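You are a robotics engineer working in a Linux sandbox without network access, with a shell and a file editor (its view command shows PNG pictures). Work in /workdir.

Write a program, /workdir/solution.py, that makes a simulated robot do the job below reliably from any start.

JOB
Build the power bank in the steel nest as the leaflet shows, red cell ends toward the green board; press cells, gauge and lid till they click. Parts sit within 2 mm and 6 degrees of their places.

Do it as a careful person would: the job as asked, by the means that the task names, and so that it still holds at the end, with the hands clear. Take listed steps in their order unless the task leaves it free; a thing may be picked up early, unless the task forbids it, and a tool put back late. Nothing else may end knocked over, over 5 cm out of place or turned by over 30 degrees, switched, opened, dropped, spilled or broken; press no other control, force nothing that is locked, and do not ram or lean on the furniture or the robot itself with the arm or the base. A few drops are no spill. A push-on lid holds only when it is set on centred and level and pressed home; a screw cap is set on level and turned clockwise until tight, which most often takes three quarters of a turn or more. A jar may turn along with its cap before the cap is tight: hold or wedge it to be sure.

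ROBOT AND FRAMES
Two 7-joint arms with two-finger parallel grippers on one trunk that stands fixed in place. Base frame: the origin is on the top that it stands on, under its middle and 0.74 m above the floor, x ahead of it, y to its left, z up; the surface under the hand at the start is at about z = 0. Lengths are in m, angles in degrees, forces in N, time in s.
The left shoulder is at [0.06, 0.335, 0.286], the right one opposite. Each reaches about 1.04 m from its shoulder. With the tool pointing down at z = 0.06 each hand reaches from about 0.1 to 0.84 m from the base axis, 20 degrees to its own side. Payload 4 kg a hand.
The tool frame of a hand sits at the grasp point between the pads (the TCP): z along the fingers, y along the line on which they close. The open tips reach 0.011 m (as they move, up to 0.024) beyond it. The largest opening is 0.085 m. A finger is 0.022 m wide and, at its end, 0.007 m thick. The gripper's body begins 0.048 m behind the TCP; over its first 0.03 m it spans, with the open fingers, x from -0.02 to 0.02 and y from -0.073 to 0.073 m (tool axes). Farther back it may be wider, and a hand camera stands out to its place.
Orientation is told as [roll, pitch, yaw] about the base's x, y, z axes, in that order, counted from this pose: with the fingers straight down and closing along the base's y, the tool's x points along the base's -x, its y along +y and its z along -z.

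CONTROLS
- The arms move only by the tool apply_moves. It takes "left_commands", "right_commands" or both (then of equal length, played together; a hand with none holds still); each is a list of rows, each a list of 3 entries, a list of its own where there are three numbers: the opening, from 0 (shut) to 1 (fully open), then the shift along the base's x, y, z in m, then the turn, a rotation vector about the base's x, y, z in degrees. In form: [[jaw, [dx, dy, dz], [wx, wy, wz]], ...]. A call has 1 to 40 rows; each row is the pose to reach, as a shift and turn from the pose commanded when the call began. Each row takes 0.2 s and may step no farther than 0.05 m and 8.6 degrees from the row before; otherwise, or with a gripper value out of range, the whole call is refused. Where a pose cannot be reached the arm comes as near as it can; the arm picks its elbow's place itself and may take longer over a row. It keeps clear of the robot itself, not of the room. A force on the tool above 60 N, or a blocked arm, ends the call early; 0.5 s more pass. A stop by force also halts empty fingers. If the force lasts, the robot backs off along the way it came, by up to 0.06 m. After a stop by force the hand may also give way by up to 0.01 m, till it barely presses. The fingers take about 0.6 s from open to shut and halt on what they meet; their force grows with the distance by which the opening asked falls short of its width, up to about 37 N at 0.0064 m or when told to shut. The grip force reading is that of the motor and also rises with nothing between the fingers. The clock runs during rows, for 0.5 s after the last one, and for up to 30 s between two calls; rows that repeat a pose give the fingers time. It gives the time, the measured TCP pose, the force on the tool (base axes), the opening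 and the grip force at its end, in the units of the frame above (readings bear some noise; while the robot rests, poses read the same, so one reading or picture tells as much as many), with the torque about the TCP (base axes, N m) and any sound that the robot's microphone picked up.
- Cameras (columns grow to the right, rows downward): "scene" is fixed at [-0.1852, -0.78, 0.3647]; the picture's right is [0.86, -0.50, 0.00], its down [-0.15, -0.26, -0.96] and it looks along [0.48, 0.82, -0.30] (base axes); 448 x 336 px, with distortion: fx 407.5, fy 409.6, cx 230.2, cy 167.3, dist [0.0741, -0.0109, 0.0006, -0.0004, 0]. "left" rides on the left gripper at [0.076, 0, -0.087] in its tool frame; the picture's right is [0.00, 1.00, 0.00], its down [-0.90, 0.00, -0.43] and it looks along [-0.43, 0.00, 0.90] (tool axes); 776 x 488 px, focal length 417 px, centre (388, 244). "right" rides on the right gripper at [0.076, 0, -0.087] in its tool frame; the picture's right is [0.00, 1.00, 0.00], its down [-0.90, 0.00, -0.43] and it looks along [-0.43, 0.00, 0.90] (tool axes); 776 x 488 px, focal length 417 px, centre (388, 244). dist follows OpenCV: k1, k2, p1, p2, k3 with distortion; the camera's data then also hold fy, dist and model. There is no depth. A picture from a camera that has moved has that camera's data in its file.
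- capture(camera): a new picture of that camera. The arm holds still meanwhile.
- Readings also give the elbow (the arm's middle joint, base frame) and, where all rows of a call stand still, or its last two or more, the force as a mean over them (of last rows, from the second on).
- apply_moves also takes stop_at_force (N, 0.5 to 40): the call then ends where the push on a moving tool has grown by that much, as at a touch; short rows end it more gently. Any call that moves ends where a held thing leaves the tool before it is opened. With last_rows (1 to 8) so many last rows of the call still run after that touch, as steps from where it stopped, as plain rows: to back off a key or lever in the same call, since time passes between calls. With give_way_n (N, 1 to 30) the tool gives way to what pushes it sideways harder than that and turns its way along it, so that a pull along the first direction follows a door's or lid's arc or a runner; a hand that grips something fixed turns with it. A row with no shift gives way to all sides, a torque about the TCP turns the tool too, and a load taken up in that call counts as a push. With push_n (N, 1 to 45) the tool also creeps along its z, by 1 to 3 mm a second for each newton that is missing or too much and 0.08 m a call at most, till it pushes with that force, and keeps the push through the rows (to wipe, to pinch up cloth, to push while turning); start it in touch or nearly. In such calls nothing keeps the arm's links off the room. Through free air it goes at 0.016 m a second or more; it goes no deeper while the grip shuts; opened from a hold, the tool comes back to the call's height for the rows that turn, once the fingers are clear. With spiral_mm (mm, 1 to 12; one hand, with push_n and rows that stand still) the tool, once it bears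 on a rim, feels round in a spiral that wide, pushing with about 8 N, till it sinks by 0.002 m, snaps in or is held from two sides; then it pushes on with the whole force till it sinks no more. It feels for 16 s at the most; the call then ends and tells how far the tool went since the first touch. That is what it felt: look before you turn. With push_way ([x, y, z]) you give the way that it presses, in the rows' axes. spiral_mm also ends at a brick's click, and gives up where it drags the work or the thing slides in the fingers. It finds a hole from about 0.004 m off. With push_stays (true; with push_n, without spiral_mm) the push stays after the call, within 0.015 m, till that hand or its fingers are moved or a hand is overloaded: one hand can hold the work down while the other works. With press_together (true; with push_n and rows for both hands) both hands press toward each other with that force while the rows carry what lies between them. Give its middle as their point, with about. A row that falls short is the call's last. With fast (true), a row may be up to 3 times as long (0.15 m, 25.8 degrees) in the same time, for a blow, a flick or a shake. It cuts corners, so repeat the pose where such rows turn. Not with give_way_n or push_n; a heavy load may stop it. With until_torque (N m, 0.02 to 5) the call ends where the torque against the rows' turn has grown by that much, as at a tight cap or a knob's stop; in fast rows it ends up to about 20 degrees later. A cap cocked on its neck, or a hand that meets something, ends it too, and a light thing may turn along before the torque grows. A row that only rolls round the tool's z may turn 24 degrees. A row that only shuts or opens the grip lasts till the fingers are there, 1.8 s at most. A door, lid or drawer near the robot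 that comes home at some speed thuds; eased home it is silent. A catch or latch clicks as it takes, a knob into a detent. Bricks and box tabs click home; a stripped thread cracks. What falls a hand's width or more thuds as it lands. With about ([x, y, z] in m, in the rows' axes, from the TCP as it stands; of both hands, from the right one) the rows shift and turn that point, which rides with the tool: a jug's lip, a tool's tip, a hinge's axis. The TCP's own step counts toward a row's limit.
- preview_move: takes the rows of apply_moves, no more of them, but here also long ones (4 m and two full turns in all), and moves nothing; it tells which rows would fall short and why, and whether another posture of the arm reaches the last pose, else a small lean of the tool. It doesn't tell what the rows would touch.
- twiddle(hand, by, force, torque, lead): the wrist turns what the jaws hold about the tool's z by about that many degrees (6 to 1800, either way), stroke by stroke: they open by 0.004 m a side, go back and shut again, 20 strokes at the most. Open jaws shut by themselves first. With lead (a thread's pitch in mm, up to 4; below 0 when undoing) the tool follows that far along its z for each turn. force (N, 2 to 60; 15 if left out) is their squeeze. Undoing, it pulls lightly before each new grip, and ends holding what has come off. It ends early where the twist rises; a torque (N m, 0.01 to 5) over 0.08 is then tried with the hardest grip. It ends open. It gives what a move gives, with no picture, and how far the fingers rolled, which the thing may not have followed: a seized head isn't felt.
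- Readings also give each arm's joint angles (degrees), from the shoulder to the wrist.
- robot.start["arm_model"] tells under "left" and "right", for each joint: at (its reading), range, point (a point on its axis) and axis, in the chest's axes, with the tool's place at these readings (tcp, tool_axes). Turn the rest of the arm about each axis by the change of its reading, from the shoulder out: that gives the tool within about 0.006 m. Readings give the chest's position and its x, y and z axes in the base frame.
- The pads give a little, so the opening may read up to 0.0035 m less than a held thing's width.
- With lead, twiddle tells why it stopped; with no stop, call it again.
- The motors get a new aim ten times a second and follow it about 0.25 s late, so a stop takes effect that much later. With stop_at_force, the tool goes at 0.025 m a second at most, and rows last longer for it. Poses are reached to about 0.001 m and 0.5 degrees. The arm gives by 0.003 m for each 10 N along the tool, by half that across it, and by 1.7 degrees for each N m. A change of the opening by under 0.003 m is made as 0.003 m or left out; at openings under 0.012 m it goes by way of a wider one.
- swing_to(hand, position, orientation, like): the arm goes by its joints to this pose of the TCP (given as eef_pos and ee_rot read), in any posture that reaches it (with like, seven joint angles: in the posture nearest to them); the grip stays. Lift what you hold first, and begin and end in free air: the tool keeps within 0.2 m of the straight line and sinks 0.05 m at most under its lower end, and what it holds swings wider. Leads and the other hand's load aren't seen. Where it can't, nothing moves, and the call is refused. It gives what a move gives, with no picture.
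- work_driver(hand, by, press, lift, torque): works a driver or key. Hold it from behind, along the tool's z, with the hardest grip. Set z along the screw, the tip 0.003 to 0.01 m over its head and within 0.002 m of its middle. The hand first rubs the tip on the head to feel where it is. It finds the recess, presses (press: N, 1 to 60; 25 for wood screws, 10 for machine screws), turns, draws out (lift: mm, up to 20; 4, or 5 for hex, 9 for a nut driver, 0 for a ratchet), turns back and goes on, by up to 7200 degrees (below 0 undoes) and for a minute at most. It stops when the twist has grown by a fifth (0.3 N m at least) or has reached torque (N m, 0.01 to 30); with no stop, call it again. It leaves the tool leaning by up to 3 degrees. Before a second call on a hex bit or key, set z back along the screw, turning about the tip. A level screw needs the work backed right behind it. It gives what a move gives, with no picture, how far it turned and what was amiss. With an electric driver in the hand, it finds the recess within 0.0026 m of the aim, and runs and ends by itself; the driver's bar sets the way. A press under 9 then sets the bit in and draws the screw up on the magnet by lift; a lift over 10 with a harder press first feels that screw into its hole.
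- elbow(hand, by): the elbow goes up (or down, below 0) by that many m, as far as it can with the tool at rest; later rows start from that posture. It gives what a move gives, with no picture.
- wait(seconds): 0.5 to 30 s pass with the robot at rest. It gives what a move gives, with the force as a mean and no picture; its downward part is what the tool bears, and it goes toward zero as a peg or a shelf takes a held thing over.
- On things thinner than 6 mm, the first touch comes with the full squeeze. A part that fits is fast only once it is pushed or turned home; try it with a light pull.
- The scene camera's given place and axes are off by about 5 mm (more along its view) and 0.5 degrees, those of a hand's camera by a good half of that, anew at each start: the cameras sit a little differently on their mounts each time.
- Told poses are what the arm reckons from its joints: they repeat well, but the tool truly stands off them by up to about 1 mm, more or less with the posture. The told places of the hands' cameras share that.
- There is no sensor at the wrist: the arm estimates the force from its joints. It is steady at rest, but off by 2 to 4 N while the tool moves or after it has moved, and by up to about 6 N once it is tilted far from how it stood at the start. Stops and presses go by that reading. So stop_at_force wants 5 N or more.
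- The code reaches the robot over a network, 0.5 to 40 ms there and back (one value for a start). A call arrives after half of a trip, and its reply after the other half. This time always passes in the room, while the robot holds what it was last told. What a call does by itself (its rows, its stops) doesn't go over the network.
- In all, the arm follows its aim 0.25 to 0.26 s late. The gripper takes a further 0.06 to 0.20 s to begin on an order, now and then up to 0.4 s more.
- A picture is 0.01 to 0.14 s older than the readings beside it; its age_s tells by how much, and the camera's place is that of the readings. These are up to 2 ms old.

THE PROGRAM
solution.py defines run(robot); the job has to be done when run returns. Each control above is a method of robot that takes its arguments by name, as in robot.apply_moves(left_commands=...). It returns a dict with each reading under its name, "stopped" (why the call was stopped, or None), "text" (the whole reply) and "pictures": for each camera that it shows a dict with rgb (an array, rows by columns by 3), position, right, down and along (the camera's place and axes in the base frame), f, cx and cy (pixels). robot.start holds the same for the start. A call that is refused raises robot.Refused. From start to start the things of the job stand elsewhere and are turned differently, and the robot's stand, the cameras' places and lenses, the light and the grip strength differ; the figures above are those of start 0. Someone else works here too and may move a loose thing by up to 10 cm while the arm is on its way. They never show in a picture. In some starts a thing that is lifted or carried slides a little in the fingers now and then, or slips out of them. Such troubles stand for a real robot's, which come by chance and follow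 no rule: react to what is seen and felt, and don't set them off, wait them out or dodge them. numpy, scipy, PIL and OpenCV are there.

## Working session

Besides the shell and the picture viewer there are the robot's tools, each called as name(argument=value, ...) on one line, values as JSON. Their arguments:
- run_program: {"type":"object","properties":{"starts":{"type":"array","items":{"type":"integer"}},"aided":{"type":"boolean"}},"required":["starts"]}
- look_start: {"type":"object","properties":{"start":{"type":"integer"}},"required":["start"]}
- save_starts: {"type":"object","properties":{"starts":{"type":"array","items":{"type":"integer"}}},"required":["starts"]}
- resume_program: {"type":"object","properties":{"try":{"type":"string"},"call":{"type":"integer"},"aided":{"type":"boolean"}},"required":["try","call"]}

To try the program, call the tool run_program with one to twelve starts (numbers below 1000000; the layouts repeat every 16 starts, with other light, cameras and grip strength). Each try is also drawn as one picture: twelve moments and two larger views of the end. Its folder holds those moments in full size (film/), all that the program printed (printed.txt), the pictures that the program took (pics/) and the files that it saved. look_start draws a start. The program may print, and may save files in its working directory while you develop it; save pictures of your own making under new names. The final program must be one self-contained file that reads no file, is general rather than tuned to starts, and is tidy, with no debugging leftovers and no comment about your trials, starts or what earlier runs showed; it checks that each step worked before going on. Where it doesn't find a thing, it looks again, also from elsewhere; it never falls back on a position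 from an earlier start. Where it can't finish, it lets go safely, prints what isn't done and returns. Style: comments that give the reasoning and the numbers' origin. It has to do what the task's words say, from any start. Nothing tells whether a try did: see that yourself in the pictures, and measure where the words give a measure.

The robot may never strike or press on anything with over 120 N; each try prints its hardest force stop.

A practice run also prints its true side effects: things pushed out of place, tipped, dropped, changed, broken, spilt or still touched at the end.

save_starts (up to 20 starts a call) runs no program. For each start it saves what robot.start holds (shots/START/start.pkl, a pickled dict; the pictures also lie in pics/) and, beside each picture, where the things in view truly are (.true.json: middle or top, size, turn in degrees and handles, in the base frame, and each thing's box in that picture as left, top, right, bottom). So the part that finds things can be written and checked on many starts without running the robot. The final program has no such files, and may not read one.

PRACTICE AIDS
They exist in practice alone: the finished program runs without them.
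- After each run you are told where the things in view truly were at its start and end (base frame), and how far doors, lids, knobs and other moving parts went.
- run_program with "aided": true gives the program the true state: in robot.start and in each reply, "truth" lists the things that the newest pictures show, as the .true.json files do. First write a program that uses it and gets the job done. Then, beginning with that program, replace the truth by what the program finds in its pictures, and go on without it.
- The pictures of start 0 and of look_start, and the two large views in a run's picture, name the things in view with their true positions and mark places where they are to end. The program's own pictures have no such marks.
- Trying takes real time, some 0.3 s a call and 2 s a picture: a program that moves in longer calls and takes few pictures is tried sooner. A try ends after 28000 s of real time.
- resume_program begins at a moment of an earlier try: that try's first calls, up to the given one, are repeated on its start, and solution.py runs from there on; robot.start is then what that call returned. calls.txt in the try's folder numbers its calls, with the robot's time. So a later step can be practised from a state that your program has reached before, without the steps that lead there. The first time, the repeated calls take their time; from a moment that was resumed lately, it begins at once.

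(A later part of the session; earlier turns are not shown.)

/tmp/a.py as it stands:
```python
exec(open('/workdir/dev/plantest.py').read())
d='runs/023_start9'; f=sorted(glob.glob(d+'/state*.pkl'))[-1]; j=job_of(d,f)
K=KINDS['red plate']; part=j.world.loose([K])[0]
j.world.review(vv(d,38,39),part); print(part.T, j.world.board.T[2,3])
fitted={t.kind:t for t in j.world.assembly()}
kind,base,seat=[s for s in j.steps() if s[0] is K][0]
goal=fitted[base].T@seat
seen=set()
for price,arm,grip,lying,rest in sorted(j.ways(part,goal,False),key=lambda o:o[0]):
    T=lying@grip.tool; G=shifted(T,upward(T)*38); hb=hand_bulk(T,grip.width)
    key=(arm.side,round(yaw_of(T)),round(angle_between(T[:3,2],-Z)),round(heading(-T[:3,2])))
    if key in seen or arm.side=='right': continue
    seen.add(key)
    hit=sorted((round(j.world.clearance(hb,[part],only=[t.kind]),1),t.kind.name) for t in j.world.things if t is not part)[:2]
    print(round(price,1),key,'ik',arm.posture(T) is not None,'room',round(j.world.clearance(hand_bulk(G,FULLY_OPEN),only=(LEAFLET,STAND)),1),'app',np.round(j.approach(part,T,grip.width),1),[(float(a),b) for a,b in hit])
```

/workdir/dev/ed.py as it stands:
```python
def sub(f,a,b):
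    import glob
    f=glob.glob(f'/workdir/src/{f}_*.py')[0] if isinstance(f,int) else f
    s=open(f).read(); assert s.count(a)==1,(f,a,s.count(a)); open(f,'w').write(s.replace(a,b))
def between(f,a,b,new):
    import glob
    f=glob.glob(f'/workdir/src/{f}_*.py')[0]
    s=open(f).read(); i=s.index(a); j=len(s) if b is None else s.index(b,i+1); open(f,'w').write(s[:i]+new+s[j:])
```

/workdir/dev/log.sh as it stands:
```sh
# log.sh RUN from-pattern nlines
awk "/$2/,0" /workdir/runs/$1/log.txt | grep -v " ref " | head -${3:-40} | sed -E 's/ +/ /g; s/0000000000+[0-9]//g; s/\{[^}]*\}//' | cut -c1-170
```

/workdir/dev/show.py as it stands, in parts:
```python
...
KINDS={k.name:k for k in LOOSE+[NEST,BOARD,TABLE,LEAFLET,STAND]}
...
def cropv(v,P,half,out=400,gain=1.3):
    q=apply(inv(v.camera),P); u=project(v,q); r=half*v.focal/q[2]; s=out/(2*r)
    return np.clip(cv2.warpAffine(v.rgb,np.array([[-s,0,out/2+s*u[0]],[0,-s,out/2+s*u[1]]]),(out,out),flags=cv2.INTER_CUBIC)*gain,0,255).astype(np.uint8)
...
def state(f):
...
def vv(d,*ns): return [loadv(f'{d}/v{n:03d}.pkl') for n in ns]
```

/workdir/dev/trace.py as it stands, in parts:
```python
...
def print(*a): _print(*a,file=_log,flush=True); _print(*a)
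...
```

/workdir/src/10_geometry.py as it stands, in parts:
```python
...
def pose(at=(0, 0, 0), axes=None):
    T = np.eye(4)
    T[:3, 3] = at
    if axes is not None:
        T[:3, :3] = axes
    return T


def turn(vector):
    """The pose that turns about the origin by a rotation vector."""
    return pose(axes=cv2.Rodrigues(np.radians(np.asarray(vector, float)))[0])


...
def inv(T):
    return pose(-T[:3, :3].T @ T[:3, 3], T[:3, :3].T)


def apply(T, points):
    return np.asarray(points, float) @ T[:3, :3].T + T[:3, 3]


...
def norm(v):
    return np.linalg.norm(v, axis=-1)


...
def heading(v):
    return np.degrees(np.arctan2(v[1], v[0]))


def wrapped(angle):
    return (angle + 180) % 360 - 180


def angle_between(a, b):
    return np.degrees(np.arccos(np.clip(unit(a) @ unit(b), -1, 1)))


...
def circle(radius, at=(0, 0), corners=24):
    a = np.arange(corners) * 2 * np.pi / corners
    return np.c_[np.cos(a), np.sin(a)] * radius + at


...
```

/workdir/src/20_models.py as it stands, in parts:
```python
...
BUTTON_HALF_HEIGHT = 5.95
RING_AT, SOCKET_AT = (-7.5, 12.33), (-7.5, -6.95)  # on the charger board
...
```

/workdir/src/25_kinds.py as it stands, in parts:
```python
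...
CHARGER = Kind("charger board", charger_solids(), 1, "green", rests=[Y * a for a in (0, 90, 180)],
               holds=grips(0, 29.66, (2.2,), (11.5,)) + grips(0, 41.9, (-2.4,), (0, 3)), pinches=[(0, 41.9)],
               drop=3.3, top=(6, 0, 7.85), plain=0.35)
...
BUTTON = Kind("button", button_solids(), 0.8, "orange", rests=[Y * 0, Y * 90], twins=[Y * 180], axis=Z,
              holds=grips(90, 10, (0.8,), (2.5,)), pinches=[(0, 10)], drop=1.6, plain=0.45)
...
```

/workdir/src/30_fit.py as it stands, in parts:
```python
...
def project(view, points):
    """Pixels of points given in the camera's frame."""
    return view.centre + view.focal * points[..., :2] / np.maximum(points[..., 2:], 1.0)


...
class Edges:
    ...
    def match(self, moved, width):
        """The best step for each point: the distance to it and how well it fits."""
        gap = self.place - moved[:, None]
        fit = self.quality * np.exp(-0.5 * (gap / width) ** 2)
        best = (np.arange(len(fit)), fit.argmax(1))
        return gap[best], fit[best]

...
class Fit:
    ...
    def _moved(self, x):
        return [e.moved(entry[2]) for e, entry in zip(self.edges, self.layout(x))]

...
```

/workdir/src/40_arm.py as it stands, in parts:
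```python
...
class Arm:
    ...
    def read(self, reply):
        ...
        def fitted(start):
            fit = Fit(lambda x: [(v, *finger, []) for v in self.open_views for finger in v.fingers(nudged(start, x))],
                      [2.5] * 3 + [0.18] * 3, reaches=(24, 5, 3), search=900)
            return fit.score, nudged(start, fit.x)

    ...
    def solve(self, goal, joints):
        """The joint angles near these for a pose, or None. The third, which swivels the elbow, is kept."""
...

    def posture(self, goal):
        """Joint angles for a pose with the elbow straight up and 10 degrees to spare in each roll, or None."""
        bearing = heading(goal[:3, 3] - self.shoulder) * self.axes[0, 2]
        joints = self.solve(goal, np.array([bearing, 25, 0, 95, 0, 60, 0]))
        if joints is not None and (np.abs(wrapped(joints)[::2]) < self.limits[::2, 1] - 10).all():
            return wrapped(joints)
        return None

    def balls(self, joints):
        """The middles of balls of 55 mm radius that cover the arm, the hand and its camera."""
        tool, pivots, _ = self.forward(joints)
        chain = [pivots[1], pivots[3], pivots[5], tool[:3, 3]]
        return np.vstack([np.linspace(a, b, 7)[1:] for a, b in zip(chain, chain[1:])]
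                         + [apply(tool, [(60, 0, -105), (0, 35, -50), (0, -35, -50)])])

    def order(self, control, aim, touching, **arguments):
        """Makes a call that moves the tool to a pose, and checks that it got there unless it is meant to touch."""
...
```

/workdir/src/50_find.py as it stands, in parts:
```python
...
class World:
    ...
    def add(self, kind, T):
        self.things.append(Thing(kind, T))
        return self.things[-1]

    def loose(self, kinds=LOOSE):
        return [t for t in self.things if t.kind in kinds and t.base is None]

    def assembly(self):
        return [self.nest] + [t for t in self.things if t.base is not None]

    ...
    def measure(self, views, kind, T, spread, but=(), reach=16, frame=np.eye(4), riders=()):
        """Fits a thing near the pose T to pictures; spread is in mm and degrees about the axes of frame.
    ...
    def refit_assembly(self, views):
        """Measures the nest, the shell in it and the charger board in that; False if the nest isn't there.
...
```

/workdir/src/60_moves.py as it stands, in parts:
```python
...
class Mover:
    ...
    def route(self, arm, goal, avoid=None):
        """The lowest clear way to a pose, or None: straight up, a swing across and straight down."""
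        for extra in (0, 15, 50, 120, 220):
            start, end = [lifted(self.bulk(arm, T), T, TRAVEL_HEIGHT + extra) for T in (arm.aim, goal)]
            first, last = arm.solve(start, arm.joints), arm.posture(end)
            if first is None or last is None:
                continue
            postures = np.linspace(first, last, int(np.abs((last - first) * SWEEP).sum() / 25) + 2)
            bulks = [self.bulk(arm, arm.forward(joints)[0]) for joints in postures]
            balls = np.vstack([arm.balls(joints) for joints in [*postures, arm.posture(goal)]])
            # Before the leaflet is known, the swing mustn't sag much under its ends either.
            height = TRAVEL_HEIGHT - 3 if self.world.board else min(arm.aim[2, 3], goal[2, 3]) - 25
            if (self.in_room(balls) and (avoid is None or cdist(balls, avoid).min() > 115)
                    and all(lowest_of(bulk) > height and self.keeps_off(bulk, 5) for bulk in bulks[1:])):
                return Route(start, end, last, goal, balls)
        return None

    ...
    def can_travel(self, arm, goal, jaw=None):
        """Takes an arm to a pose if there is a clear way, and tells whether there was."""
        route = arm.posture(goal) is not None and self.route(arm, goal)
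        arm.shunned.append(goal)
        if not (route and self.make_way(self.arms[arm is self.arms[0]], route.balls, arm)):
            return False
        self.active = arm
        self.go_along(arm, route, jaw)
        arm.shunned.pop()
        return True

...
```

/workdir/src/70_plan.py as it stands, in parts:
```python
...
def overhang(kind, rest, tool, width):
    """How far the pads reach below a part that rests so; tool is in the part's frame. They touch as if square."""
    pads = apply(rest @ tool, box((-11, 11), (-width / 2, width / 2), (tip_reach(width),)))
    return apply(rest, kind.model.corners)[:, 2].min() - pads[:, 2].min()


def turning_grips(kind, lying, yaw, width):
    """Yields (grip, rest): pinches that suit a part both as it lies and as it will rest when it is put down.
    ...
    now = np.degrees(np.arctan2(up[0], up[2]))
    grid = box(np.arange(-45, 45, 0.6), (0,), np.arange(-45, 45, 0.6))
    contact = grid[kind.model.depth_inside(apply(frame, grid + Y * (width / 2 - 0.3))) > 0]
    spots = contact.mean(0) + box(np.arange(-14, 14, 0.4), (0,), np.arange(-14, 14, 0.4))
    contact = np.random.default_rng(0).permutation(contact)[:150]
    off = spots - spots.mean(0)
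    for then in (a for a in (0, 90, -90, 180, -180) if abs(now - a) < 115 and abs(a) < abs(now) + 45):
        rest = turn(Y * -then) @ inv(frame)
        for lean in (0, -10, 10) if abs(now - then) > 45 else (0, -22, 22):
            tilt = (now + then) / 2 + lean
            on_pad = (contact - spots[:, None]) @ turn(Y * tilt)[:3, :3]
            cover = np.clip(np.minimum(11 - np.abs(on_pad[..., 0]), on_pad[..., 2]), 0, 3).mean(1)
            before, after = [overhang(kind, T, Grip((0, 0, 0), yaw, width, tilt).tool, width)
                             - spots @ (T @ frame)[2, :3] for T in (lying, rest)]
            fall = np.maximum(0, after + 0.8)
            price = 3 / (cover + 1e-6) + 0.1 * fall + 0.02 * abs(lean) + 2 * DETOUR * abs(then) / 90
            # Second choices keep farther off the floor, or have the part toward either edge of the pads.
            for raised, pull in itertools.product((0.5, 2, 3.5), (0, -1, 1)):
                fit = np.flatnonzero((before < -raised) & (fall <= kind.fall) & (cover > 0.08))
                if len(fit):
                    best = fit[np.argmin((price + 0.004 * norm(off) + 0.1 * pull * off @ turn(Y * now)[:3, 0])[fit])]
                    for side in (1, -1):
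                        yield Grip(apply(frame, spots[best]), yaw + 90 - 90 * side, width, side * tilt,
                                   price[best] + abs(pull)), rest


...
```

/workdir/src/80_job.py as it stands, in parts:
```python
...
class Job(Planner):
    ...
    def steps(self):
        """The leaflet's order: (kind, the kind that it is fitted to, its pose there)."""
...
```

```bash
cd /workdir; for r in 023_start13 021_start5; do echo $r; grep -v ' ref \|fits' runs/$r/log.txt | awk '/== red plate/,/DONE red/' | sed -E 's/ +/ /g; s/0000000000+[0-9]//g; s/\{[^}]*\}//; s/in nest \[[^]]*\]//' | cut -c1-150 | head -24; done; grep -n "^PLATE_HALF\|^PAD\|^RIM\|^FLOOR\|^LINKS" -A1 src/20_models.py | cut -c1-200
```

```text
023_start13
[259 v30 63s] ===== red plate
[269 v32 64s] seen red plate at [ 410. -352.6 5.8]  [ 21.4 93.4 -34.9] right true-est [ 0. -0.4 -0.8] yaw 145.0 tilt 90
[269 v32 67s] plan right w 44.7 pen 32.5 open 58.7 yaw -125 tilt 10 stage [ 392.51 -124.61 10.23]
[274 v33 67s] last look 0.86 [ 0.1 0.16 0.04 -0.23 0.18 -0.14]
[281 v33 67s] lower ()  short 0.09 F [ 1.7 0.2 -0.4] open 58.0 
[282 v33 67s] !! stopped in row 3 (right hand): the held thing left the tool; the commanded pose is now the measured one None
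red plate: stopped in row 3 (right hand): the held thing left the tool; the commanded pose is now the measured one
[291 v35 69s] seen red plate at [ 406.2 -352.4 2.2]  [ 24. 87.9 -23.7] right true-est [ 0.8 0.4 -0.2] yaw 60.0 tilt 90
[291 v35 72s] plan right w 44.7 pen 47.3 open 49.7 yaw -120 tilt 22 stage [ 212.51 -124.54 10.16]
[296 v36 72s] last look 0.7 [ 0.09 0.07 0.3 -0.14 0.12 -0.07]
[304 v36 72s] lower ()  short -0.08 F [ 0.5 1. -0.7] open 49.2 
[306 v36 72s] picked 44.8 4.7
[315 v37 72s] load 8 0.71 [ 0.11 -0.05 -0.09 -0.04 -0.43 0.11] 0.18 
[315 v37 72s] load 30 0.71 [ 0.16 -0.06 -0.17 0.05 -0.49 0.17] 0.25 true-est [ 0.1 -0.3 -0.3] yaw -61.0 tilt 90
[320 v37 72s] lower ()  short 0.17 F [ 0.2 1.3 -2.1] open 44.8 
[325 v37 72s] lower ()  short 5.57 F [ 0. 2.1 -0.5] open 44.8 
[336 v39 73s] seen red plate at [ 212.6 -124.5 10.6]  [ 69.6 69.4 -69.6] right true-est [ 0.4 0.5 -0.6] yaw -59.0 tilt 90
[336 v39 74s] plan left w 44.7 pen 24.0 open 58.7 yaw -180 tilt 55 stage [232.54 -44.55 16.73]
red plate: the left arm has no clear way
[343 v41 76s] seen red plate at [ 212.7 -124.4 10.7]  [ 69.6 69.4 -69.5] right true-est [ 0.3 0.4 -0.7] yaw -59.0 tilt 90
[343 v41 77s] plan left w 44.7 pen 23.9 open 58.7 yaw 0 tilt 55 stage [392.53 -64.61 16.89]
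[352 v42 77s] last look 0.87 [ 0.75 0.37 -0.05 -0.08 -0.33 0.07]
[359 v42 77s] lower ()  short -0.03 F [-1.7 0.8 0.1] open 58.4 
red plate: the fingers didn't close on the red plate
021_start5
[272 v30 66s] ===== red plate
[280 v32 68s] seen red plate at [ 447. -343.6 2.5]  [-126.7 1.5 126.7] right true-est [-0. 0.6 -0.5] yaw -94.0 tilt 90
[280 v32 70s] plan right w 44.7 pen 31.6 open 58.7 yaw -91 tilt 0 stage [393.4 -63.49 10.53]
[285 v33 70s] last look 0.65 [-0.1 -0.03 0.07 0.6 0.02 -0.2 ]
[293 v33 71s] lower ()  short -0.3 F [ 0.3 -0.3 3.5] open 58.9 
[295 v33 71s] picked 44.8 -7.7
[301 v34 71s] load 8 0.71 [ 0.09 0.04 0.18 -0.03 -0.45 0.05] 0.19 
[301 v34 71s] load 30 0.73 [-0.67 0.04 1.28 -0.06 -1.63 0.03] 0.25 true-est [ 0.3 -0.4 -1. ] yaw 57.0 tilt 90
[305 v34 71s] lower ()  short -0.11 F [ 2.2 -0.4 1.4] open 44.8 
[311 v34 71s] lower ()  short 4.99 F [ 0.1 -0.3 1.9] open 44.8 
[322 v36 73s] seen red plate at [393.6 -63.3 10.7]  [ 127. 0.4 -127.3] right true-est [ 0.4 0.3 -0.7] yaw 131.0 tilt 90
[322 v36 74s] plan right w 44.7 pen 24.0 open 58.7 yaw -270 tilt 55 stage [213.4 -63.78 16.83]
[323 v36 75s] !! preview right hand would fall short: row 32, 33, 34, 35 (row 32: joint 6, 7 at its end (1 is at the shoulder); short by 0.001 m and 2
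red plate: the right arm has no clear way
[330 v38 77s] seen red plate at [393.5 -63.2 10.9]  [ 127.2 0.3 -127. ] right true-est [ 0.5 0.2 -0.9] yaw 131.0 tilt 90
[330 v38 79s] plan right w 44.7 pen 30.5 open 58.7 yaw -90 tilt 0 stage [ 393.49 -123.49 10.88]
[334 v39 79s] last look 0.86 [-0.05 -0.16 0. 0.6 0.05 -0.02]
[342 v39 79s] lower ()  short 0.18 F [0.5 0.4 2.2] open 58.2 
[344 v39 79s] picked 44.5 -5.7
[346 v39 79s] !! stopped in row 3 (right hand): the held thing left the tool; the commanded pose is now the measured one None
red plate: stopped in row 3 (right hand): the held thing left the tool; the commanded pose is now the measured one
[358 v42 83s] seen red plate at [377.8 -63.6 10.6]  [-0.3 90.2 0.4] right true-est [ 0.2 0.6 -0.6] yaw 132.0 tilt 90
[358 v42 86s] plan right w 44.7 pen 30.5 open 49.7 yaw -90 tilt 0 stage [393.3 -3.49 10.63]
[362 v43 87s] last look 0.86 [0.11 0.39 0.1 0.47 0.05 0.12]
15:FLOOR, RIM = 2.0, 11.5  # heights in the shell
16-BOARD_TOP = 8.0
--
18:PLATE_HALF_HEIGHT = 8.45
19-BUTTON_HALF_HEIGHT = 5.95
--
109:PAD = np.array([(-11, -37.46), (-11, -3.86), (-9.58, -1.43), (-7.28, 0),
110-                (7.28, 0), (9.58, -1.43), (11, -3.86), (11, -37.46)])
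111:PAD_SOLIDS = [(prism(PAD, 0.13, 1.61)[:, [0, 2, 1]], "black"), (prism(PAD, 1.61, 7.63)[:, [0, 2, 1]], "pad")]
112:LINKS = [np.vstack([box((-7.5, 7.5), (7.5, 13.5), (-7,)), box((-8, 8), (7.5, 17), (-30,))]),
113-         np.vstack([box((-19, 19), (4, 24), (-39, -60)), box((-19, 19), (10, 20), (-34,)),
```

```bash
cd /workdir; cat > /tmp/e.py <<'E'
exec(open('/workdir/dev/ed.py').read())
between(40,'    def posture(self, goal):','    def balls(','''    def posture(self, goal):
        """Joint angles for a pose, with 12 degrees to spare in each roll; None if there are none.

        The elbow is straight up, unless the wrist can only take the pose with it a little to one side.
        """
        upper, fore = norm(np.diff(self.pivots[1::2], axis=0))
        span = norm(apply(goal @ inv(self.first_tool), self.pivots[5]) - self.shoulder)
        if -0.81 < (span ** 2 - upper ** 2 - fore ** 2) / (2 * upper * fore) < 0.97:  # cosines of the elbow's range
            bearing = heading(goal[:3, 3] - self.shoulder) * self.axes[0, 2]
            for swivel in (0, 30, -30):
                joints = self.solve(goal, np.array([bearing, 25, swivel, 95, 0, 60, 0]))
                if joints is not None and (np.abs(wrapped(joints)[::2]) < self.limits[::2, 1] - 12).all():
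                    return wrapped(joints)
        return None

''')
sub(60,'''        for extra in (0, 15, 50, 120, 220):''','''        ending = arm.posture(goal)
        for extra in () if ending is None else (0, 15, 50, 120, 220):''')
sub(60,'arm.solve(start, arm.joints), arm.posture(end)','arm.solve(start, arm.joints), arm.solve(end, ending)')
sub(60,'[*postures, arm.posture(goal)]','[*postures, ending]')
sub(60,'route = arm.posture(goal) is not None and self.route(arm, goal)','route = self.route(arm, goal)')
sub(70,'for lean in (0, -10, 10) if','for lean in (0, -10, 10, -16, 16) if')
sub(70,'''            # Second choices keep farther off the floor, or have the part toward either edge of the pads.
            for raised, pull in itertools.product((0.5, 2, 3.5), (0, -1, 1)):''','''            # For a thin part the pads may brush the floor (the arm gives way). Other choices keep
            # farther off it, or have the part toward either edge of the pads.
            for raised, pull in itertools.product((-0.4, 0.5, 2, 3.5), (0, -1, 1)):''')
E
python3 /tmp/e.py; cat > /tmp/b.py <<'E'
exec(open('/workdir/dev/plantest.py').read())
K=KINDS['red plate']
for a in (90,88,92):
  T=pose((0,0,10))@turn(Y*a); seen=set()
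  for g,rest in turning_grips(K,T,0,44.7):
    W=T@g.tool; key=(round(angle_between(W[:3,2],-Z)),round(heading(-W[:3,2])),round(-overhang(K,T,g.tool,44.7),1),round(g.penalty))
    if rest[2,2]>0.9 and key[:3] not in seen: seen.add(key[:3]); print(key,end=' ')
  print()
E
OMP_NUM_THREADS=1 python3 /tmp/b.py; sed -i 's/^seen=set()/say(j,part,goal); seen=set()/' /tmp/a.py;  OMP_NUM_THREADS=1 python3 /tmp/a.py | tail -n +5 | head -8
```

```text
(45, 0, np.float64(-0.3), 20) (55, 0, np.float64(-0.3), 9) (55, 0, np.float64(0.9), 24) (61, 0, np.float64(-0.1), 9) (61, 0, np.float64(0.7), 17) 
(44, 0, np.float64(-0.0), 14) (44, 0, np.float64(0.8), 24) (54, 0, np.float64(-0.1), 9) (54, 0, np.float64(0.7), 15) (28, 0, np.float64(-0.3), 33) (60, 0, np.float64(-0.4), 7) (60, 0, np.float64(0.8), 15) 
(46, 0, np.float64(-0.3), 23) (56, 0, np.float64(-0.3), 11) (56, 0, np.float64(0.5), 19) (62, 0, np.float64(-0.1), 10) (62, 0, np.float64(0.7), 19) 
red plate [ 229. -156.    8.] right w 44.7 pen 15.5 open 49.7 yaw 67 tilt 56 stage (array([393., -44.,  17.]), 0) tight 11.4 3.1s
29.6 ('left', -113, 62, 76) ik True room 8.4 app [ inf 58.7] [(-18.6, 'lid'), (-15.0, 'table')]
30.5 ('left', 67, 62, 76) ik False room 8.4 app [16.6 49.7] [(-0.5, 'table'), (6.1, 'job board')]
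31.2 ('left', -113, 63, -122) ik False room -69.4 app [ inf 58.7] [(-65.7, 'stand'), (-0.6, 'table')]
32.2 ('left', 67, 63, -122) ik False room -69.4 app [ inf 58.7] [(-65.7, 'stand'), (-15.0, 'table')]
33.8 ('left', -113, 56, 78) ik True room 8.1 app [ inf 58.7] [(-13.4, 'table'), (-12.3, 'lid')]
34.7 ('left', 67, 56, 78) ik False room 8.1 app [11.4 49.7] [(-0.2, 'table'), (6.4, 'job board')]
36.2 ('left', -113, 57, -124) ik False room -68.4 app [ inf 58.7] [(-64.4, 'stand'), (-0.3, 'table')]
```

```bash
cd /workdir; grep -v ' ref ' runs/023_start7/log.txt | awk '/== button/,/plan/' | sed -E 's/ +/ /g; s/0000000000+[0-9]//g; s/\{[^}]*\}//; s/in nest \[[^]]*\]//' | cut -c1-150 | head -24; grep -v ' ref \|fits' runs/023_start13/log.txt | awk '/== gauge/,/DONE/' | sed -E 's/ +/ /g; s/0000000000+[0-9]//g; s/\{[^}]*\}//' | cut -c1-150 | head -24; python3 - <<'E'
exec(open('/workdir/dev/show.py').read())
f=[f for f in sorted(glob.glob('/workdir/runs/023_start7/state*.pkl'))][-2]; w=state(f); print(f)
for t in w.loose(): print(t.kind.name,t.T[:3,3],round(t.credit,2))
E
```

```text
[745 v86 108s] ===== button
[753 v88 108s] fits 1 []
[753 v88 108s] fits 4 [(115, 0.71, 2), (112, 0.7, 2), (50, 0.39, 88), (49, 0.38, 88)]
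[753 v88 108s] seen button at [ 106.5 -110.3 5.7]  [ 0.3 -0.2 100. ] left true-est [0.5 0.3 0.3] yaw 41.0 tilt 0
[753 v88 108s] plan left w 10 pen 0 open 24 yaw -5 tilt 0 stage None
[880 v94 130s] ===== gauge
[888 v96 131s] seen gauge at [ 288.6 -298.4 15.2] in nest [234.95 -17.17 7.95] [ 0.1 0.6 -179.6] left true-est [-0.6 -0.6 0.8] yaw -90.0 tilt 0
[888 v96 131s] plan left w 20 pen 0 open 34 yaw -270 tilt 0 stage None
[892 v97 132s] last look 0.74 [-0.12 -0.01 -0.13 0.38 -0.01 0.01]
[900 v97 132s] lower ()  short -0.1 F [-0.8 -0.6 1. ] open 33.6 
[902 v97 132s] picked 20.0 -10.8
[908 v98 132s] load 8 0.53 [-0.16 0. 0.05 -0.08 -0.05 0.05] 0.25 
[908 v98 132s] load 30 0.61 [-0.49 0.01 -0.1 -0.14 -5.47 0.09] 0.69 true-est [ 0.7 0.2 -1.4] yaw -90.0 tilt 0
[914 v98 132s] lower ()  short 1.01 F [-1.8 0.2 3.1] open 20.0 
gauge: the gauge stopped 3.0 mm above its seat
[917 v99 133s] load 8 0.57 [-0.13 0.01 0.08 -0.11 -0.11 0.1 ] 0.25 
[917 v99 133s] load 30 0.66 [-0.52 0.02 -0.05 -0.18 -6.07 0.15] 0.64 true-est [ 0.8 0.9 -0.5] yaw -90.0 tilt 0
[923 v99 133s] lower ()  short 0.92 F [-1.9 0. 3.9] open 20.0 
[933 v101 137s] seen gauge at [ 299.2 -129.8 30. ] in nest [66.41 -6.57 22.16] [ 0.4 -0. 0.2] left true-est [-0.2 -0.2 0. ] yaw -90.0 tilt 0
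[945 v101 137s] lower (49.0,)  short 24.4 F [-0.9 0.1 4.3] open 0.0 snap
[954 v103 141s] seen gauge at [ 299.2 -130.4 28.7] in nest [66.76 -6.62 20.99] [ 0.3 -0. -0.1] left true-est [-0.2 0.4 0.3] yaw -90.0 tilt 0
[954 v103 141s] DONE gauge
/workdir/runs/023_start7/state0745.pkl
button [ 161.51 -156.31    5.89] 0.57
lid [ 184.55 -319.26    7.51] 0.92
```

```bash
cd /workdir; grep -v ' ref ' runs/023_start7/log.txt | awk '/== button/,/DONE/' | tail -n +6 | sed -E 's/ +/ /g; s/0000000000+[0-9]//g; s/\{[^}]*\}//' | cut -c1-160 | head -30
```

```text
[757 v89 108s] last look 0.68 [-0. -0.06 -0.06 -0.04 -0.18 0. ]
[765 v89 108s] lower ()  short -0.01 F [-0.6 -0.3 -0.2] open 23.9 snap
[767 v89 108s] picked 10.1 -12.3
[777 v90 109s] load 8 0.42 [-0.07 -0.01 -0.1 -0. 0.05 0. ] 0.26 
[777 v90 109s] load 30 0.42 [ 1.06 -0.03 -1.73 -0.04 -0.84 0. ] 1.24 true-est [-1.3 -0.6 1.5] yaw -134.0 tilt 0
[784 v90 109s] lower ()  short 0.0 F [-2. -0.9 -0.3] open 10.1 
[794 v92 112s] fits 1 []
[794 v92 113s] fits 19 []
button: the button isn't where it was
[810 v96 117s] fits 1 []
[810 v96 119s] fits 28 []
button: the button isn't where it was
[822 v99 122s] fits 1 []
[822 v99 123s] fits 23 []
button: the button isn't where it was
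[834 v102 127s] fits 1 [(70, 0.46, 2)]
[834 v102 128s] fits 23 []
[834 v102 128s] seen button at [ 317.4 -130.4 35.4] in nest [66.49 12.08 27.79] [ 3. 0.2 104.9] left true-est [ 0.6 0.4 -0.4] yaw -134.0 tilt 0
[834 v102 128s] DONE button
```

```bash
cd /workdir; sed -n '/^def draw/,$p' dev/show.py | head -24; cat > /tmp/a.py <<'E'
exec(open('/workdir/dev/show.py').read())
d='runs/023_start7'; w=state(d+'/state0745.pkl')
b=w.loose([BUTTON])[0]; ch=[t for t in w.things if t.kind is CHARGER][0]
ims=[]
for ns in ((91,92),(95,96),(101,102)):
    vs=vv(d,*ns); w.refit_assembly(vs); T=ch.T@pose((*RING_AT,1.6+BUTTON_HALF_HEIGHT))
    f=w.measure(vs,BUTTON,T,(2,2,2.5,6,6,3),[b]); print(f.share,f.length,f.found,f.wanted,f.x)
    ims+=[cropv(v,T[:3,3],18,260,1.0) for v in vs]
from PIL import Image
Image.fromarray(np.hstack(ims)).save('pics/m.png')
E
OMP_NUM_THREADS=1 python3 /tmp/a.py
```

```text
0.3040312845159399 49.721350260154495 [28.68 21.05] [79.53 74.01] [-0.17 -0.41 -0.03 -2.22  4.3  -0.04]
0.3226511956537231 42.46249306942987 [14.06 28.4 ] [65.44 56.17] [-0.05  0.01 -0.5   1.92 -0.24 -0.15]
0.324920784398904 45.76348424745213 [14.12 31.64] [70.84 60.01] [-0.23 -0.35 -0.02  0.92 -0.76  0.03]
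```

```bash
cd /workdir; cat src/30_fit.py; sed -n '/^def button_solids/,/^def /p' src/20_models.py; grep -n "^COLOURS" -A5 src/*.py | cut -c1-170
```

```text
# ------------------------------------------------------- fitting a model to pictures

def project(view, points):
    """Pixels of points given in the camera's frame."""
    return view.centre + view.focal * points[..., :2] / np.maximum(points[..., 2:], 1.0)


def look_along(view, scene, pixels):
    """What the models of a scene, as (model, pose in the camera's frame), show at these pixels."""
    rays = np.c_[(pixels - view.centre) / view.focal, np.ones(len(pixels))]
    depth = np.full(len(rays), np.inf)
    colour = np.tile(np.array(COLOURS["ground"], float), (len(rays), 1))
    normal = np.zeros((len(rays), 3))
    for model, T in scene:
        d, face = model.cast(inv(T)[:3, 3], rays @ T[:3, :3])
        nearer = d < depth
        depth[nearer] = d[nearer]
        colour[nearer] = model.colours[model.owner[face[nearer]]]
        normal[nearer] = model.planes[face[nearer], :3] @ T[:3, :3].T
    return depth, colour, normal


class Edges:
    """The edges that a model should show in one picture, and the steps of colour found across them."""

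    GRAIN = 0.5  # px between readings across an edge

    def __init__(self, view, model, T, others, reach):
        """T and the poses of the others, which may hide it, are in the camera's frame; reach is in px."""
        self.view, self.reach = view, reach
        points = apply(T, model.points)
        facing = np.einsum("nkj,nj->nk", model.faces @ T[:3, :3].T, points) < 0
        sharp = np.einsum("nj,nj->n", model.faces[:, 0], model.faces[:, 1]) < 0.85
        pixels = project(view, points)
        along = project(view, points + 0.1 * model.tangents @ T[:3, :3].T) - pixels
        length = norm(along) * 10 * model.spans
        across = unit(along[:, ::-1] * [1, -1])
        within = ((pixels > 3) & (pixels < np.array(view.rgb.shape[1::-1]) - 4)).all(1) & (points[:, 2] > 20)
        index = np.flatnonzero(within & (length > 0.3) & np.where(sharp, facing.any(1), facing.sum(1) == 1))

        # Rays just beside an edge tell whether it shows and which colours meet there; rays farther
        # out tell whether those colours are wide enough to be seen.
        probes = pixels[index] + np.array([-0.05, 0.05, -1.4, 1.4])[:, None, None] * across[index]
        depth, colour, normal = [a.reshape(4, len(index), *a.shape[1:]) for a in
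                                 look_along(view, [(model, T)] + others, probes.reshape(-1, 2))]
        shows = np.abs(depth[:2].min(0) - points[index, 2]) < np.where(sharp[index], 0.5, 3.0)
        shows &= (colour[:2] == colour[2:]).all((0, 2)) & (colour[:2].min((0, 2)) > 0)
        expected = np.log(np.maximum(colour[1], 1) / np.maximum(colour[0], 1))
        hue = expected - expected.mean(1, keepdims=True)
        by_hue = norm(hue) > 0.3
        by_light = ~by_hue & (np.abs(expected.mean(1)) > 0.4)
        crease = ~by_hue & ~by_light & (np.einsum("nj,nj->n", normal[0], normal[1]) < 0.8)
        crease &= (np.einsum("knj,knj->kn", normal[:2], normal[2:]) > 0.9 * norm(normal[:2])).all(0)
        keep = shows & (by_hue | by_light | crease)
        index, hue, by_hue, crease, expected = index[keep], hue[keep], by_hue[keep], crease[keep], expected[keep]
        self.index, self.points, self.pixels, self.across = index, model.points[index], pixels[index], across[index]
        self.crease = crease
        # Between two faces of one colour the light decides whether there is a step at all.
        self.weight = np.minimum(length[index], 6) * np.where(crease, 0.25, 1.0)
        self.offsets = np.arange(-reach - 2, reach + 2.01, self.GRAIN)
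        self.quality = self.place = np.zeros((len(index), len(self.offsets)))
        if len(index):
            self._find_steps(np.where(by_hue[:, None], hue, expected.mean(1, keepdims=True)), by_hue)

    def _find_steps(self, expected, by_hue):
        """Rates each step along the normals. Shading leaves hue alone, so hue is preferred to brightness."""
        line = self.pixels[:, None] + self.offsets[:, None] * self.across[:, None]
        along = self.across[:, None, ::-1] * [1, -1]
        profile = sum(cv2.remap(self.view.rgb, (line + s * along).astype(np.float32), None, cv2.INTER_LINEAR,
                                borderMode=cv2.BORDER_REPLICATE) for s in (-1, 0, 1)) / 3
        expected = np.where(self.crease[:, None], 0.25, expected)
        way = unit(expected)[:, None]
        slope = (gaussian_filter1d(profile, 1.4, axis=1, order=1, mode="nearest") * way).sum(2)
        logs = np.log(gaussian_filter1d(profile, 1.0, axis=1, mode="nearest") + 6)
        step = np.zeros_like(logs)
        step[:, 3:-3] = logs[:, 6:] - logs[:, :-6]
        size = (step * way).sum(2)
        slope[self.crease], size[self.crease] = np.abs(slope[self.crease]), np.abs(size[self.crease])
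        stray = norm(step - step.mean(2, keepdims=True)) * ~by_hue[:, None]
        quality = np.clip((size - stray - 0.06) / (0.35 * norm(expected))[:, None], 0, 1)
        before, after = np.roll(slope, 1, 1), np.roll(slope, -1, 1)
        peak = (slope > before) & (slope >= after) & (slope > 0.45 * maximum_filter1d(slope, 9, axis=1))
        self.quality = quality * peak
        bend = np.minimum(before - 2 * slope + after, -1e-6)
        self.place = self.offsets + self.GRAIN * np.clip(0.5 * (before - after) / bend, -0.5, 0.5)

    def moved(self, T):
        """How far each edge point goes along its normal when the model takes the pose T."""
        return ((project(self.view, apply(T, self.points)) - self.pixels) * self.across).sum(1)

    def match(self, moved, width):
        """The best step for each point: the distance to it and how well it fits."""
        gap = self.place - moved[:, None]
        fit = self.quality * np.exp(-0.5 * (gap / width) ** 2)
        best = (np.arange(len(fit)), fit.argmax(1))
        return gap[best], fit[best]

    def scores(self, moved, width):
        """The summed fit for many trial poses at once; moved has a row for each."""
        spread = np.exp(-0.5 * ((self.offsets[:, None] - self.offsets) / width) ** 2)
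        table = np.pad(np.minimum(self.quality @ spread, 1) * self.weight[:, None], ((0, 0), (1, 1)))
        column = np.clip(np.rint((moved - self.offsets[0]) / self.GRAIN).astype(int) + 1, 0, table.shape[1] - 1)
        return table[np.arange(len(table)), column].sum(1)


class Fit:
    """Fits the unknowns x so that models' edges fall on the steps in pictures.

    layout(x) lists (view, model, pose in the camera's frame, others there that may hide it).
    spread is each unknown's standard deviation round 0. The result holds x, its uncertainty,
    the share of the expected edges that were found and their length in px.
    """

    EDGE_NOISE = 1.6  # px; that large because the errors of neighbouring edge points go together

    def __init__(self, layout, spread, reaches=(10, 4, 3), search=0):
        self.layout, self.spread = layout, np.asarray(spread, float)
        self.x = np.zeros(len(spread))
        for number, reach in enumerate(reaches):
            self.edges = [Edges(*entry, reach) for entry in layout(self.x)]
            if search and number == 0:
                self._search(search, max(1.0, reach / 8))
            start = max(1.5, reach / 6) if search and number == 0 else reach / 2
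            for width in np.geomspace(start, 0.8, 4):
                self._step(width)
        fits = [e.match(m, 0.8)[1] for e, m in zip(self.edges, self._moved(self.x))]
        self.found = np.array([f @ e.weight for f, e in zip(fits, self.edges)])
        self.wanted = np.array([e.weight.sum() for e in self.edges])
        self.length = self.found.sum()
        self.share = self.length / (self.wanted.sum() + 10)
        # For comparing poses: by its share alone, a pose that shows few edges would win too easily.
        self.score = self.length - 0.25 * (self.wanted.sum() - self.length)

    def _moved(self, x):
        return [e.moved(entry[2]) for e, entry in zip(self.edges, self.layout(x))]

    def _slopes(self):
        here = self._moved(self.x)
        there = [self._moved(self.x + 0.01 * d) for d in np.eye(len(self.x))]
        return here, [np.stack([(t[k] - h) / 0.01 for t in there], 1) for k, h in enumerate(here)]

    def _search(self, trials, width):
        """Tries poses all over the spread, since descent alone ends at the nearest step of any kind."""
        here, slopes = self._slopes()
        chance = np.random.default_rng(0)
        best = np.zeros((1, len(self.x)))
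        for scale in (1.0, 0.4, 0.15):
            tried = np.vstack([best, best[chance.integers(len(best), size=trials)]
                               + chance.normal(size=(trials, len(self.x))) * self.spread * scale])
            score = sum(e.scores(h + tried @ s.T, width) for e, h, s in zip(self.edges, here, slopes))
            score = score * np.exp(-0.01 * ((tried / self.spread) ** 2).sum(1))
            best = tried[np.argsort(-score)[:8]]
        self.x = self.x + best[0]

    def _step(self, width):
        here, slopes = self._slopes()
        change = np.zeros(len(self.x))
        for _ in range(2):
            matrix, pull = np.diag(self.spread ** -2), -(self.x + change) / self.spread ** 2
            for edges, h, slope in zip(self.edges, here, slopes):
                gap, fit = edges.match(h + slope @ change, width)
                weighted = slope.T * (fit * edges.weight / self.EDGE_NOISE ** 2)
                matrix, pull = matrix + weighted @ slope, pull + weighted @ gap
            change += np.linalg.solve(matrix, pull)
        self.x = self.x + change
        self.doubt = np.sqrt(np.diag(np.linalg.inv(matrix)))
def button_solids():
    h = BUTTON_HALF_HEIGHT
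    return [(loft((circle(3.55), -h), (circle(5), 1.1 - h), (circle(5), h - 1.1), (circle(3.55), h)), "orange")]


def plate_solids(colour):
src/20_models.py:8:COLOURS = dict(ground=(100, 100, 98), steel=(125, 120, 112), white=(190, 188, 176), black=(35, 35, 35),
src/20_models.py-9-               red=(165, 40, 35), yellow=(185, 145, 28), orange=(210, 105, 30), blue=(42, 95, 165),
src/20_models.py-10-               green=(35, 95, 45), pink=(190, 130, 135), metal=(170, 166, 156), bar=(150, 172, 188),
src/20_models.py-11-               tin=(100, 100, 100), slate=(60, 62, 64), pad=(85, 85, 85), hand=(0, 0, 0))
src/20_models.py-12-
src/20_models.py-13-SLOTS = dict(black=-87.95, yellow=-17.58, red=52.78)  # x of the plates' slots, in the leaflet's order
```

View /workdir/pics/m.png

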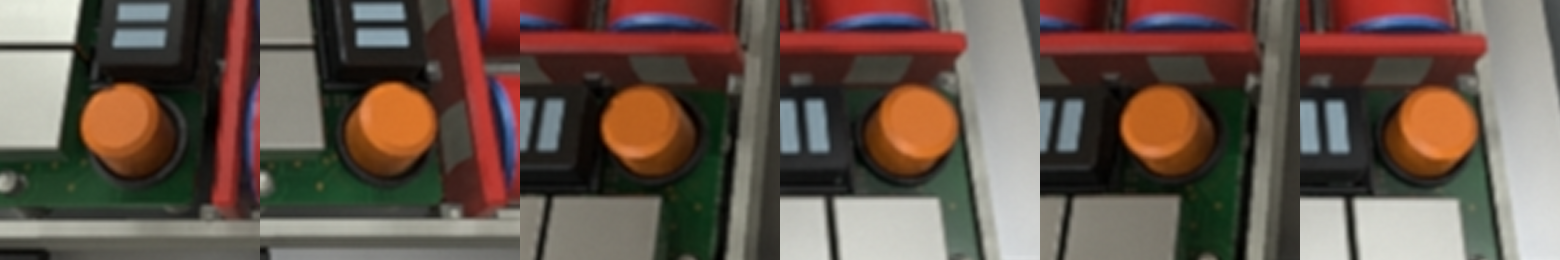

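```bash
cd /workdir; cat >> dev/show.py <<'E'
def edgeim(fit,k,P,half,out=400,gain=1.0):
    e=fit.edges[k]; v=e.view; m=fit._moved(fit.x)[k]; gap,q=e.match(m,0.8); im=cropv(v,P,half,out,gain).copy()
    c=apply(inv(v.camera),P); u=project(v,c); s=out/(2*half*v.focal/c[2])
    for p,f,cr in zip(e.pixels+m[:,None]*e.across,q,e.crease):
        cv2.circle(im,tuple(int(x) for x in out/2-s*(p-u)),1 if cr else 2,(0,255,0) if f>0.5 else (255,255,0) if f>0.2 else (0,120,255),-1)
    return im
def save(ims,cols=None):
    from PIL import Image
    cols=cols or len(ims); ims=ims+[ims[0]*0]*(-len(ims)%cols)
    Image.fromarray(np.vstack([np.hstack(ims[i:i+cols]) for i in range(0,len(ims),cols)])).save('/workdir/pics/m.png')
E
sed -i 's/ims+=\[cropv.*/ims+=[edgeim(f,k,T[:3,3],10,330) for k in (0,1)]/; s/,(101,102))/)/' /tmp/a.py; OMP_NUM_THREADS=1 python3 /tmp/a.py
```

```text
0.3040312845159399 49.721350260154495 [28.68 21.05] [79.53 74.01] [-0.17 -0.41 -0.03 -2.22  4.3  -0.04]
0.3226511956537231 42.46249306942987 [14.06 28.4 ] [65.44 56.17] [-0.05  0.01 -0.5   1.92 -0.24 -0.15]
```

View /workdir/pics/m.png

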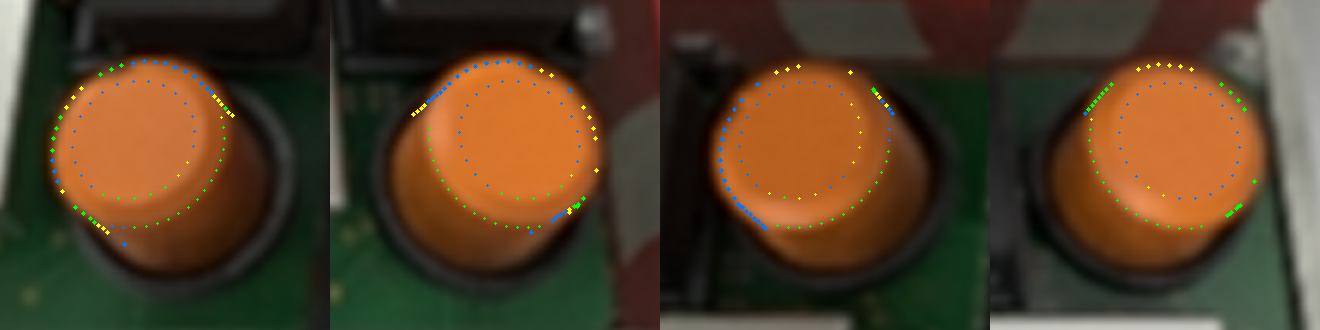

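```bash
cd /workdir; cat > dev/presence.py <<'E'
exec(open('/workdir/dev/show.py').read())
import re
for d in sys.argv[1:]:
    log=open(d+'/log.txt').read(); done=[int(x) for x in re.findall(r' v(\d+) \d+s\] DONE',log)]
    sts=sorted(glob.glob(d+'/state*.pkl')); steps=list(Job.steps(None)); pres=[];ab=[]
    for k,n in enumerate(done[:len(sts)-1]):
        w=state(sts[k+1]); vs=vv(d,n-1,n); A=w.assembly(); fitted={t.kind:t for t in A}
        part=[t for t in A if t.kind is steps[k][0]][-1]
        pres.append(w.measure(vs,part.kind,part.T,(2,2,2.5,6,6,3),[part]).share)
        kind,base,seat=steps[k+1]; ab.append(w.measure(vs,kind,fitted[base].T@seat,(2,2,2.5,6,6,3)).share)
    print(d[-10:],'present',np.round(pres,2),'\n        absent     ',np.round(ab,2))
E
grep -q "import sys" dev/lib.py || sed -i '1i import sys' dev/presence.py; export OMP_NUM_THREADS=1; python3 dev/presence.py runs/023_start{7,13,14}; cat > /tmp/e.py <<'E'
exec(open('/workdir/dev/ed.py').read())
sub(30,'''        stray = norm(''','''        # Blur spreads a bright colour over a dark ground, so the hue turns up to 1 px outside the edge.
        size[by_hue] = maximum_filter1d(size[by_hue], 5, axis=1)
        stray = norm(''')
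E
python3 /tmp/e.py; python3 dev/presence.py runs/023_start{7,13,14}
```

```text
023_start7 present [0.65 0.6  0.6  0.67 0.67 0.78 0.71 0.82 0.58 0.68 0.32] 
        absent      [0.47 0.17 0.22 0.03 0.06 0.08 0.05 0.06 0.19 0.15 0.36]
23_start13 present [0.66 0.63 0.64 0.66 0.72 0.76 0.74 0.85 0.56 0.7  0.35] 
        absent      [0.16 0.18 0.15 0.04 0.07 0.07 0.08 0.05 0.19 0.15 0.39]
23_start14 present [0.67 0.54 0.61 0.65 0.67 0.77 0.73 0.82 0.59 0.7  0.48] 
        absent      [0.27 0.13 0.15 0.03 0.08 0.05 0.05 0.03 0.22 0.16 0.55]
023_start7 present [0.66 0.6  0.64 0.7  0.69 0.84 0.73 0.82 0.61 0.68 0.56] 
        absent      [0.47 0.18 0.23 0.03 0.06 0.08 0.06 0.04 0.19 0.15 0.36]
23_start13 present [0.66 0.63 0.67 0.68 0.79 0.83 0.79 0.87 0.6  0.7  0.58] 
        absent      [0.16 0.19 0.15 0.03 0.04 0.07 0.09 0.05 0.19 0.15 0.39]
23_start14 present [0.68 0.54 0.63 0.68 0.7  0.83 0.74 0.82 0.63 0.71 0.64] 
        absent      [0.27 0.13 0.15 0.03 0.07 0.06 0.06 0.03 0.22 0.14 0.55]
```

```bash
cd /workdir; for r in 023_start7 023_start14 021_start5 021_start14; do echo $r; grep -v ' ref \|fits' runs/$r/log.txt | awk '/== gauge/,/DONE/' | grep 'seen\|lower\|^gauge' | sed -E 's/ +/ /g; s/0000000000+[0-9]//g; s/\{[^}]*\}//' | cut -c1-130 | head -9; done; sed -n '/^def charger_solids/,/^def button/p' src/20_models.py
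```

```text
023_start7
[688 v80 100s] seen gauge at [ 287.7 -299.2 15.8] in nest [235.46 -17.05 8.2 ] [ -0.1 -0.6 179.3] left true-est [0.3 0.2 0.2] yaw 
[700 v81 100s] lower ()  short 0.15 F [ 0.2 -1.2 1.7] open 33.7 
[714 v82 101s] lower ()  short 1.01 F [ 0.3 -2.1 2. ] open 20.0 
[724 v84 104s] seen gauge at [ 298.6 -129.9 30. ] in nest [66.08 -6.58 22.02] [0.3 0. 0.7] left true-est [ 0.4 -0.1 0. ] yaw -90.0
[736 v84 104s] lower (49.0,)  short 24.71 F [-0.3 -1.6 2.9] open 0.0 snap
[745 v86 108s] seen gauge at [ 298.4 -130.3 29.5] in nest [66.17 -6.91 21.32] [ 0.3 0.1 -0.1] left true-est [ 0.6 0.3 -0.5] yaw -9
023_start14
[658 v74 101s] seen gauge at [ 288.1 -299. 16.2] in nest [235.26 -17.33 8.82] [ -0.1 -0.2 180. ] left true-est [-0.1 -0. -0.2] yaw
[670 v75 101s] lower ()  short 0.05 F [-0.7 2.5 1. ] open 33.6 
[685 v76 102s] lower ()  short 2.08 F [-0.1 0.5 1.6] open 19.9 
[695 v78 106s] seen gauge at [ 298.5 -130.9 30.2] in nest [66.98 -6.84 22.12] [0.2 0. 0.1] left true-est [-0.5 -0.1 -0.2] yaw -90.
[707 v78 106s] lower (49.0,)  short 24.76 F [0.2 1.4 0.5] open 0.0 snap
[717 v80 109s] seen gauge at [ 298.8 -131.3 29.3] in nest [67.01 -6.83 20.92] [0.4 0. 0.3] left true-est [ 0.2 0.3 -0.3] yaw -90.0
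021_start5
[855 v100 135s] seen gauge at [ 287.9 -298.7 15.9] in nest [235.38 -17.3 8.45] [ 0.1 -0.4 -179.8] left true-est [ 0.1 -0.3 0.1] ya
[866 v101 135s] lower ()  short -0.34 F [ 0.3 2.3 -2. ] open 33.6 
[880 v102 136s] lower ()  short 0.97 F [0. 0.2 1.5] open 19.8 
gauge: the gauge stopped 3.1 mm above its seat
[888 v103 136s] lower ()  short 0.59 F [-0.5 -1.1 -1. ] open 19.8 
[898 v105 139s] seen gauge at [ 298.2 -129.8 29.6] in nest [66.38 -6.49 22.1 ] [-0.3 -0. 0.8] left true-est [-0.2 -0.2 0.4] yaw -9
[910 v105 139s] lower (49.0,)  short 24.97 F [-2. -1.7 1.1] open 0.0 snap
[919 v107 142s] seen gauge at [ 297.7 -129.9 28.7] in nest [66.22 -6.99 20.8 ] [-0.2 0. 0.2] left true-est [ 0.3 -0.1 0.3] yaw -89
021_start14
[697 v79 102s] seen gauge at [ 288.2 -299. 16.4] in nest [235.23 -16.9 8.45] [ 0. -0.1 -180. ] left true-est [-0.2 0. -0.4] yaw -9
[713 v80 102s] lower ()  short -0.23 F [-1.1 1.7 1. ] open 33.6 
[728 v81 103s] lower ()  short 1.52 F [-0.2 1.1 2.9] open 19.9 
[738 v83 106s] seen gauge at [ 298.1 -130.1 29.8] in nest [66.36 -7. 22.12] [-0.2 -0. -0.6] left true-est [-0.1 0.1 0.2] yaw -91.0
[749 v83 106s] lower (49.0,)  short 25.32 F [0. 1.1 1.7] open 0.0 snap
[758 v85 109s] seen gauge at [ 297.6 -130.2 29. ] in nest [66.32 -7.54 20.71] [-0.2 0.1 -0.7] left true-est [-0.6 0.2 -0. ] yaw -9
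def charger_solids():
    solids = [(prism(rounded(15.45, 20.95, 1.5, pieces=2), 0, 1.6), "green")]
    for side in (-1, 1):
        solids += [(box((2, 15.3), (side * 0.55, side * 14.83), (1.6, 7.85)), "metal"),
                   (paint(circle(1.73, (10, side * 18.2), 12), 1.6), "tin")]
    black = wall(circle(6.9, RING_AT, 16), circle(5.54, RING_AT, 16), 1.6, 4.4)
    black += wall(rounded(7.9, 11.85, 0, SOCKET_AT), rounded(6.36, 10.35, 0, SOCKET_AT), 1.6, 3.05)
    return solids + [(s, "black") for s in black]


def gauge_solids():
    return [(prism(rounded(6, 10, 0.8, pieces=1), 0, 8), "black")] + [
        (paint(rounded(3.32, 1.13, 0, (0, y)), 8), "bar") for y in (-6, -2, 2, 6)]


def button_solids():
```

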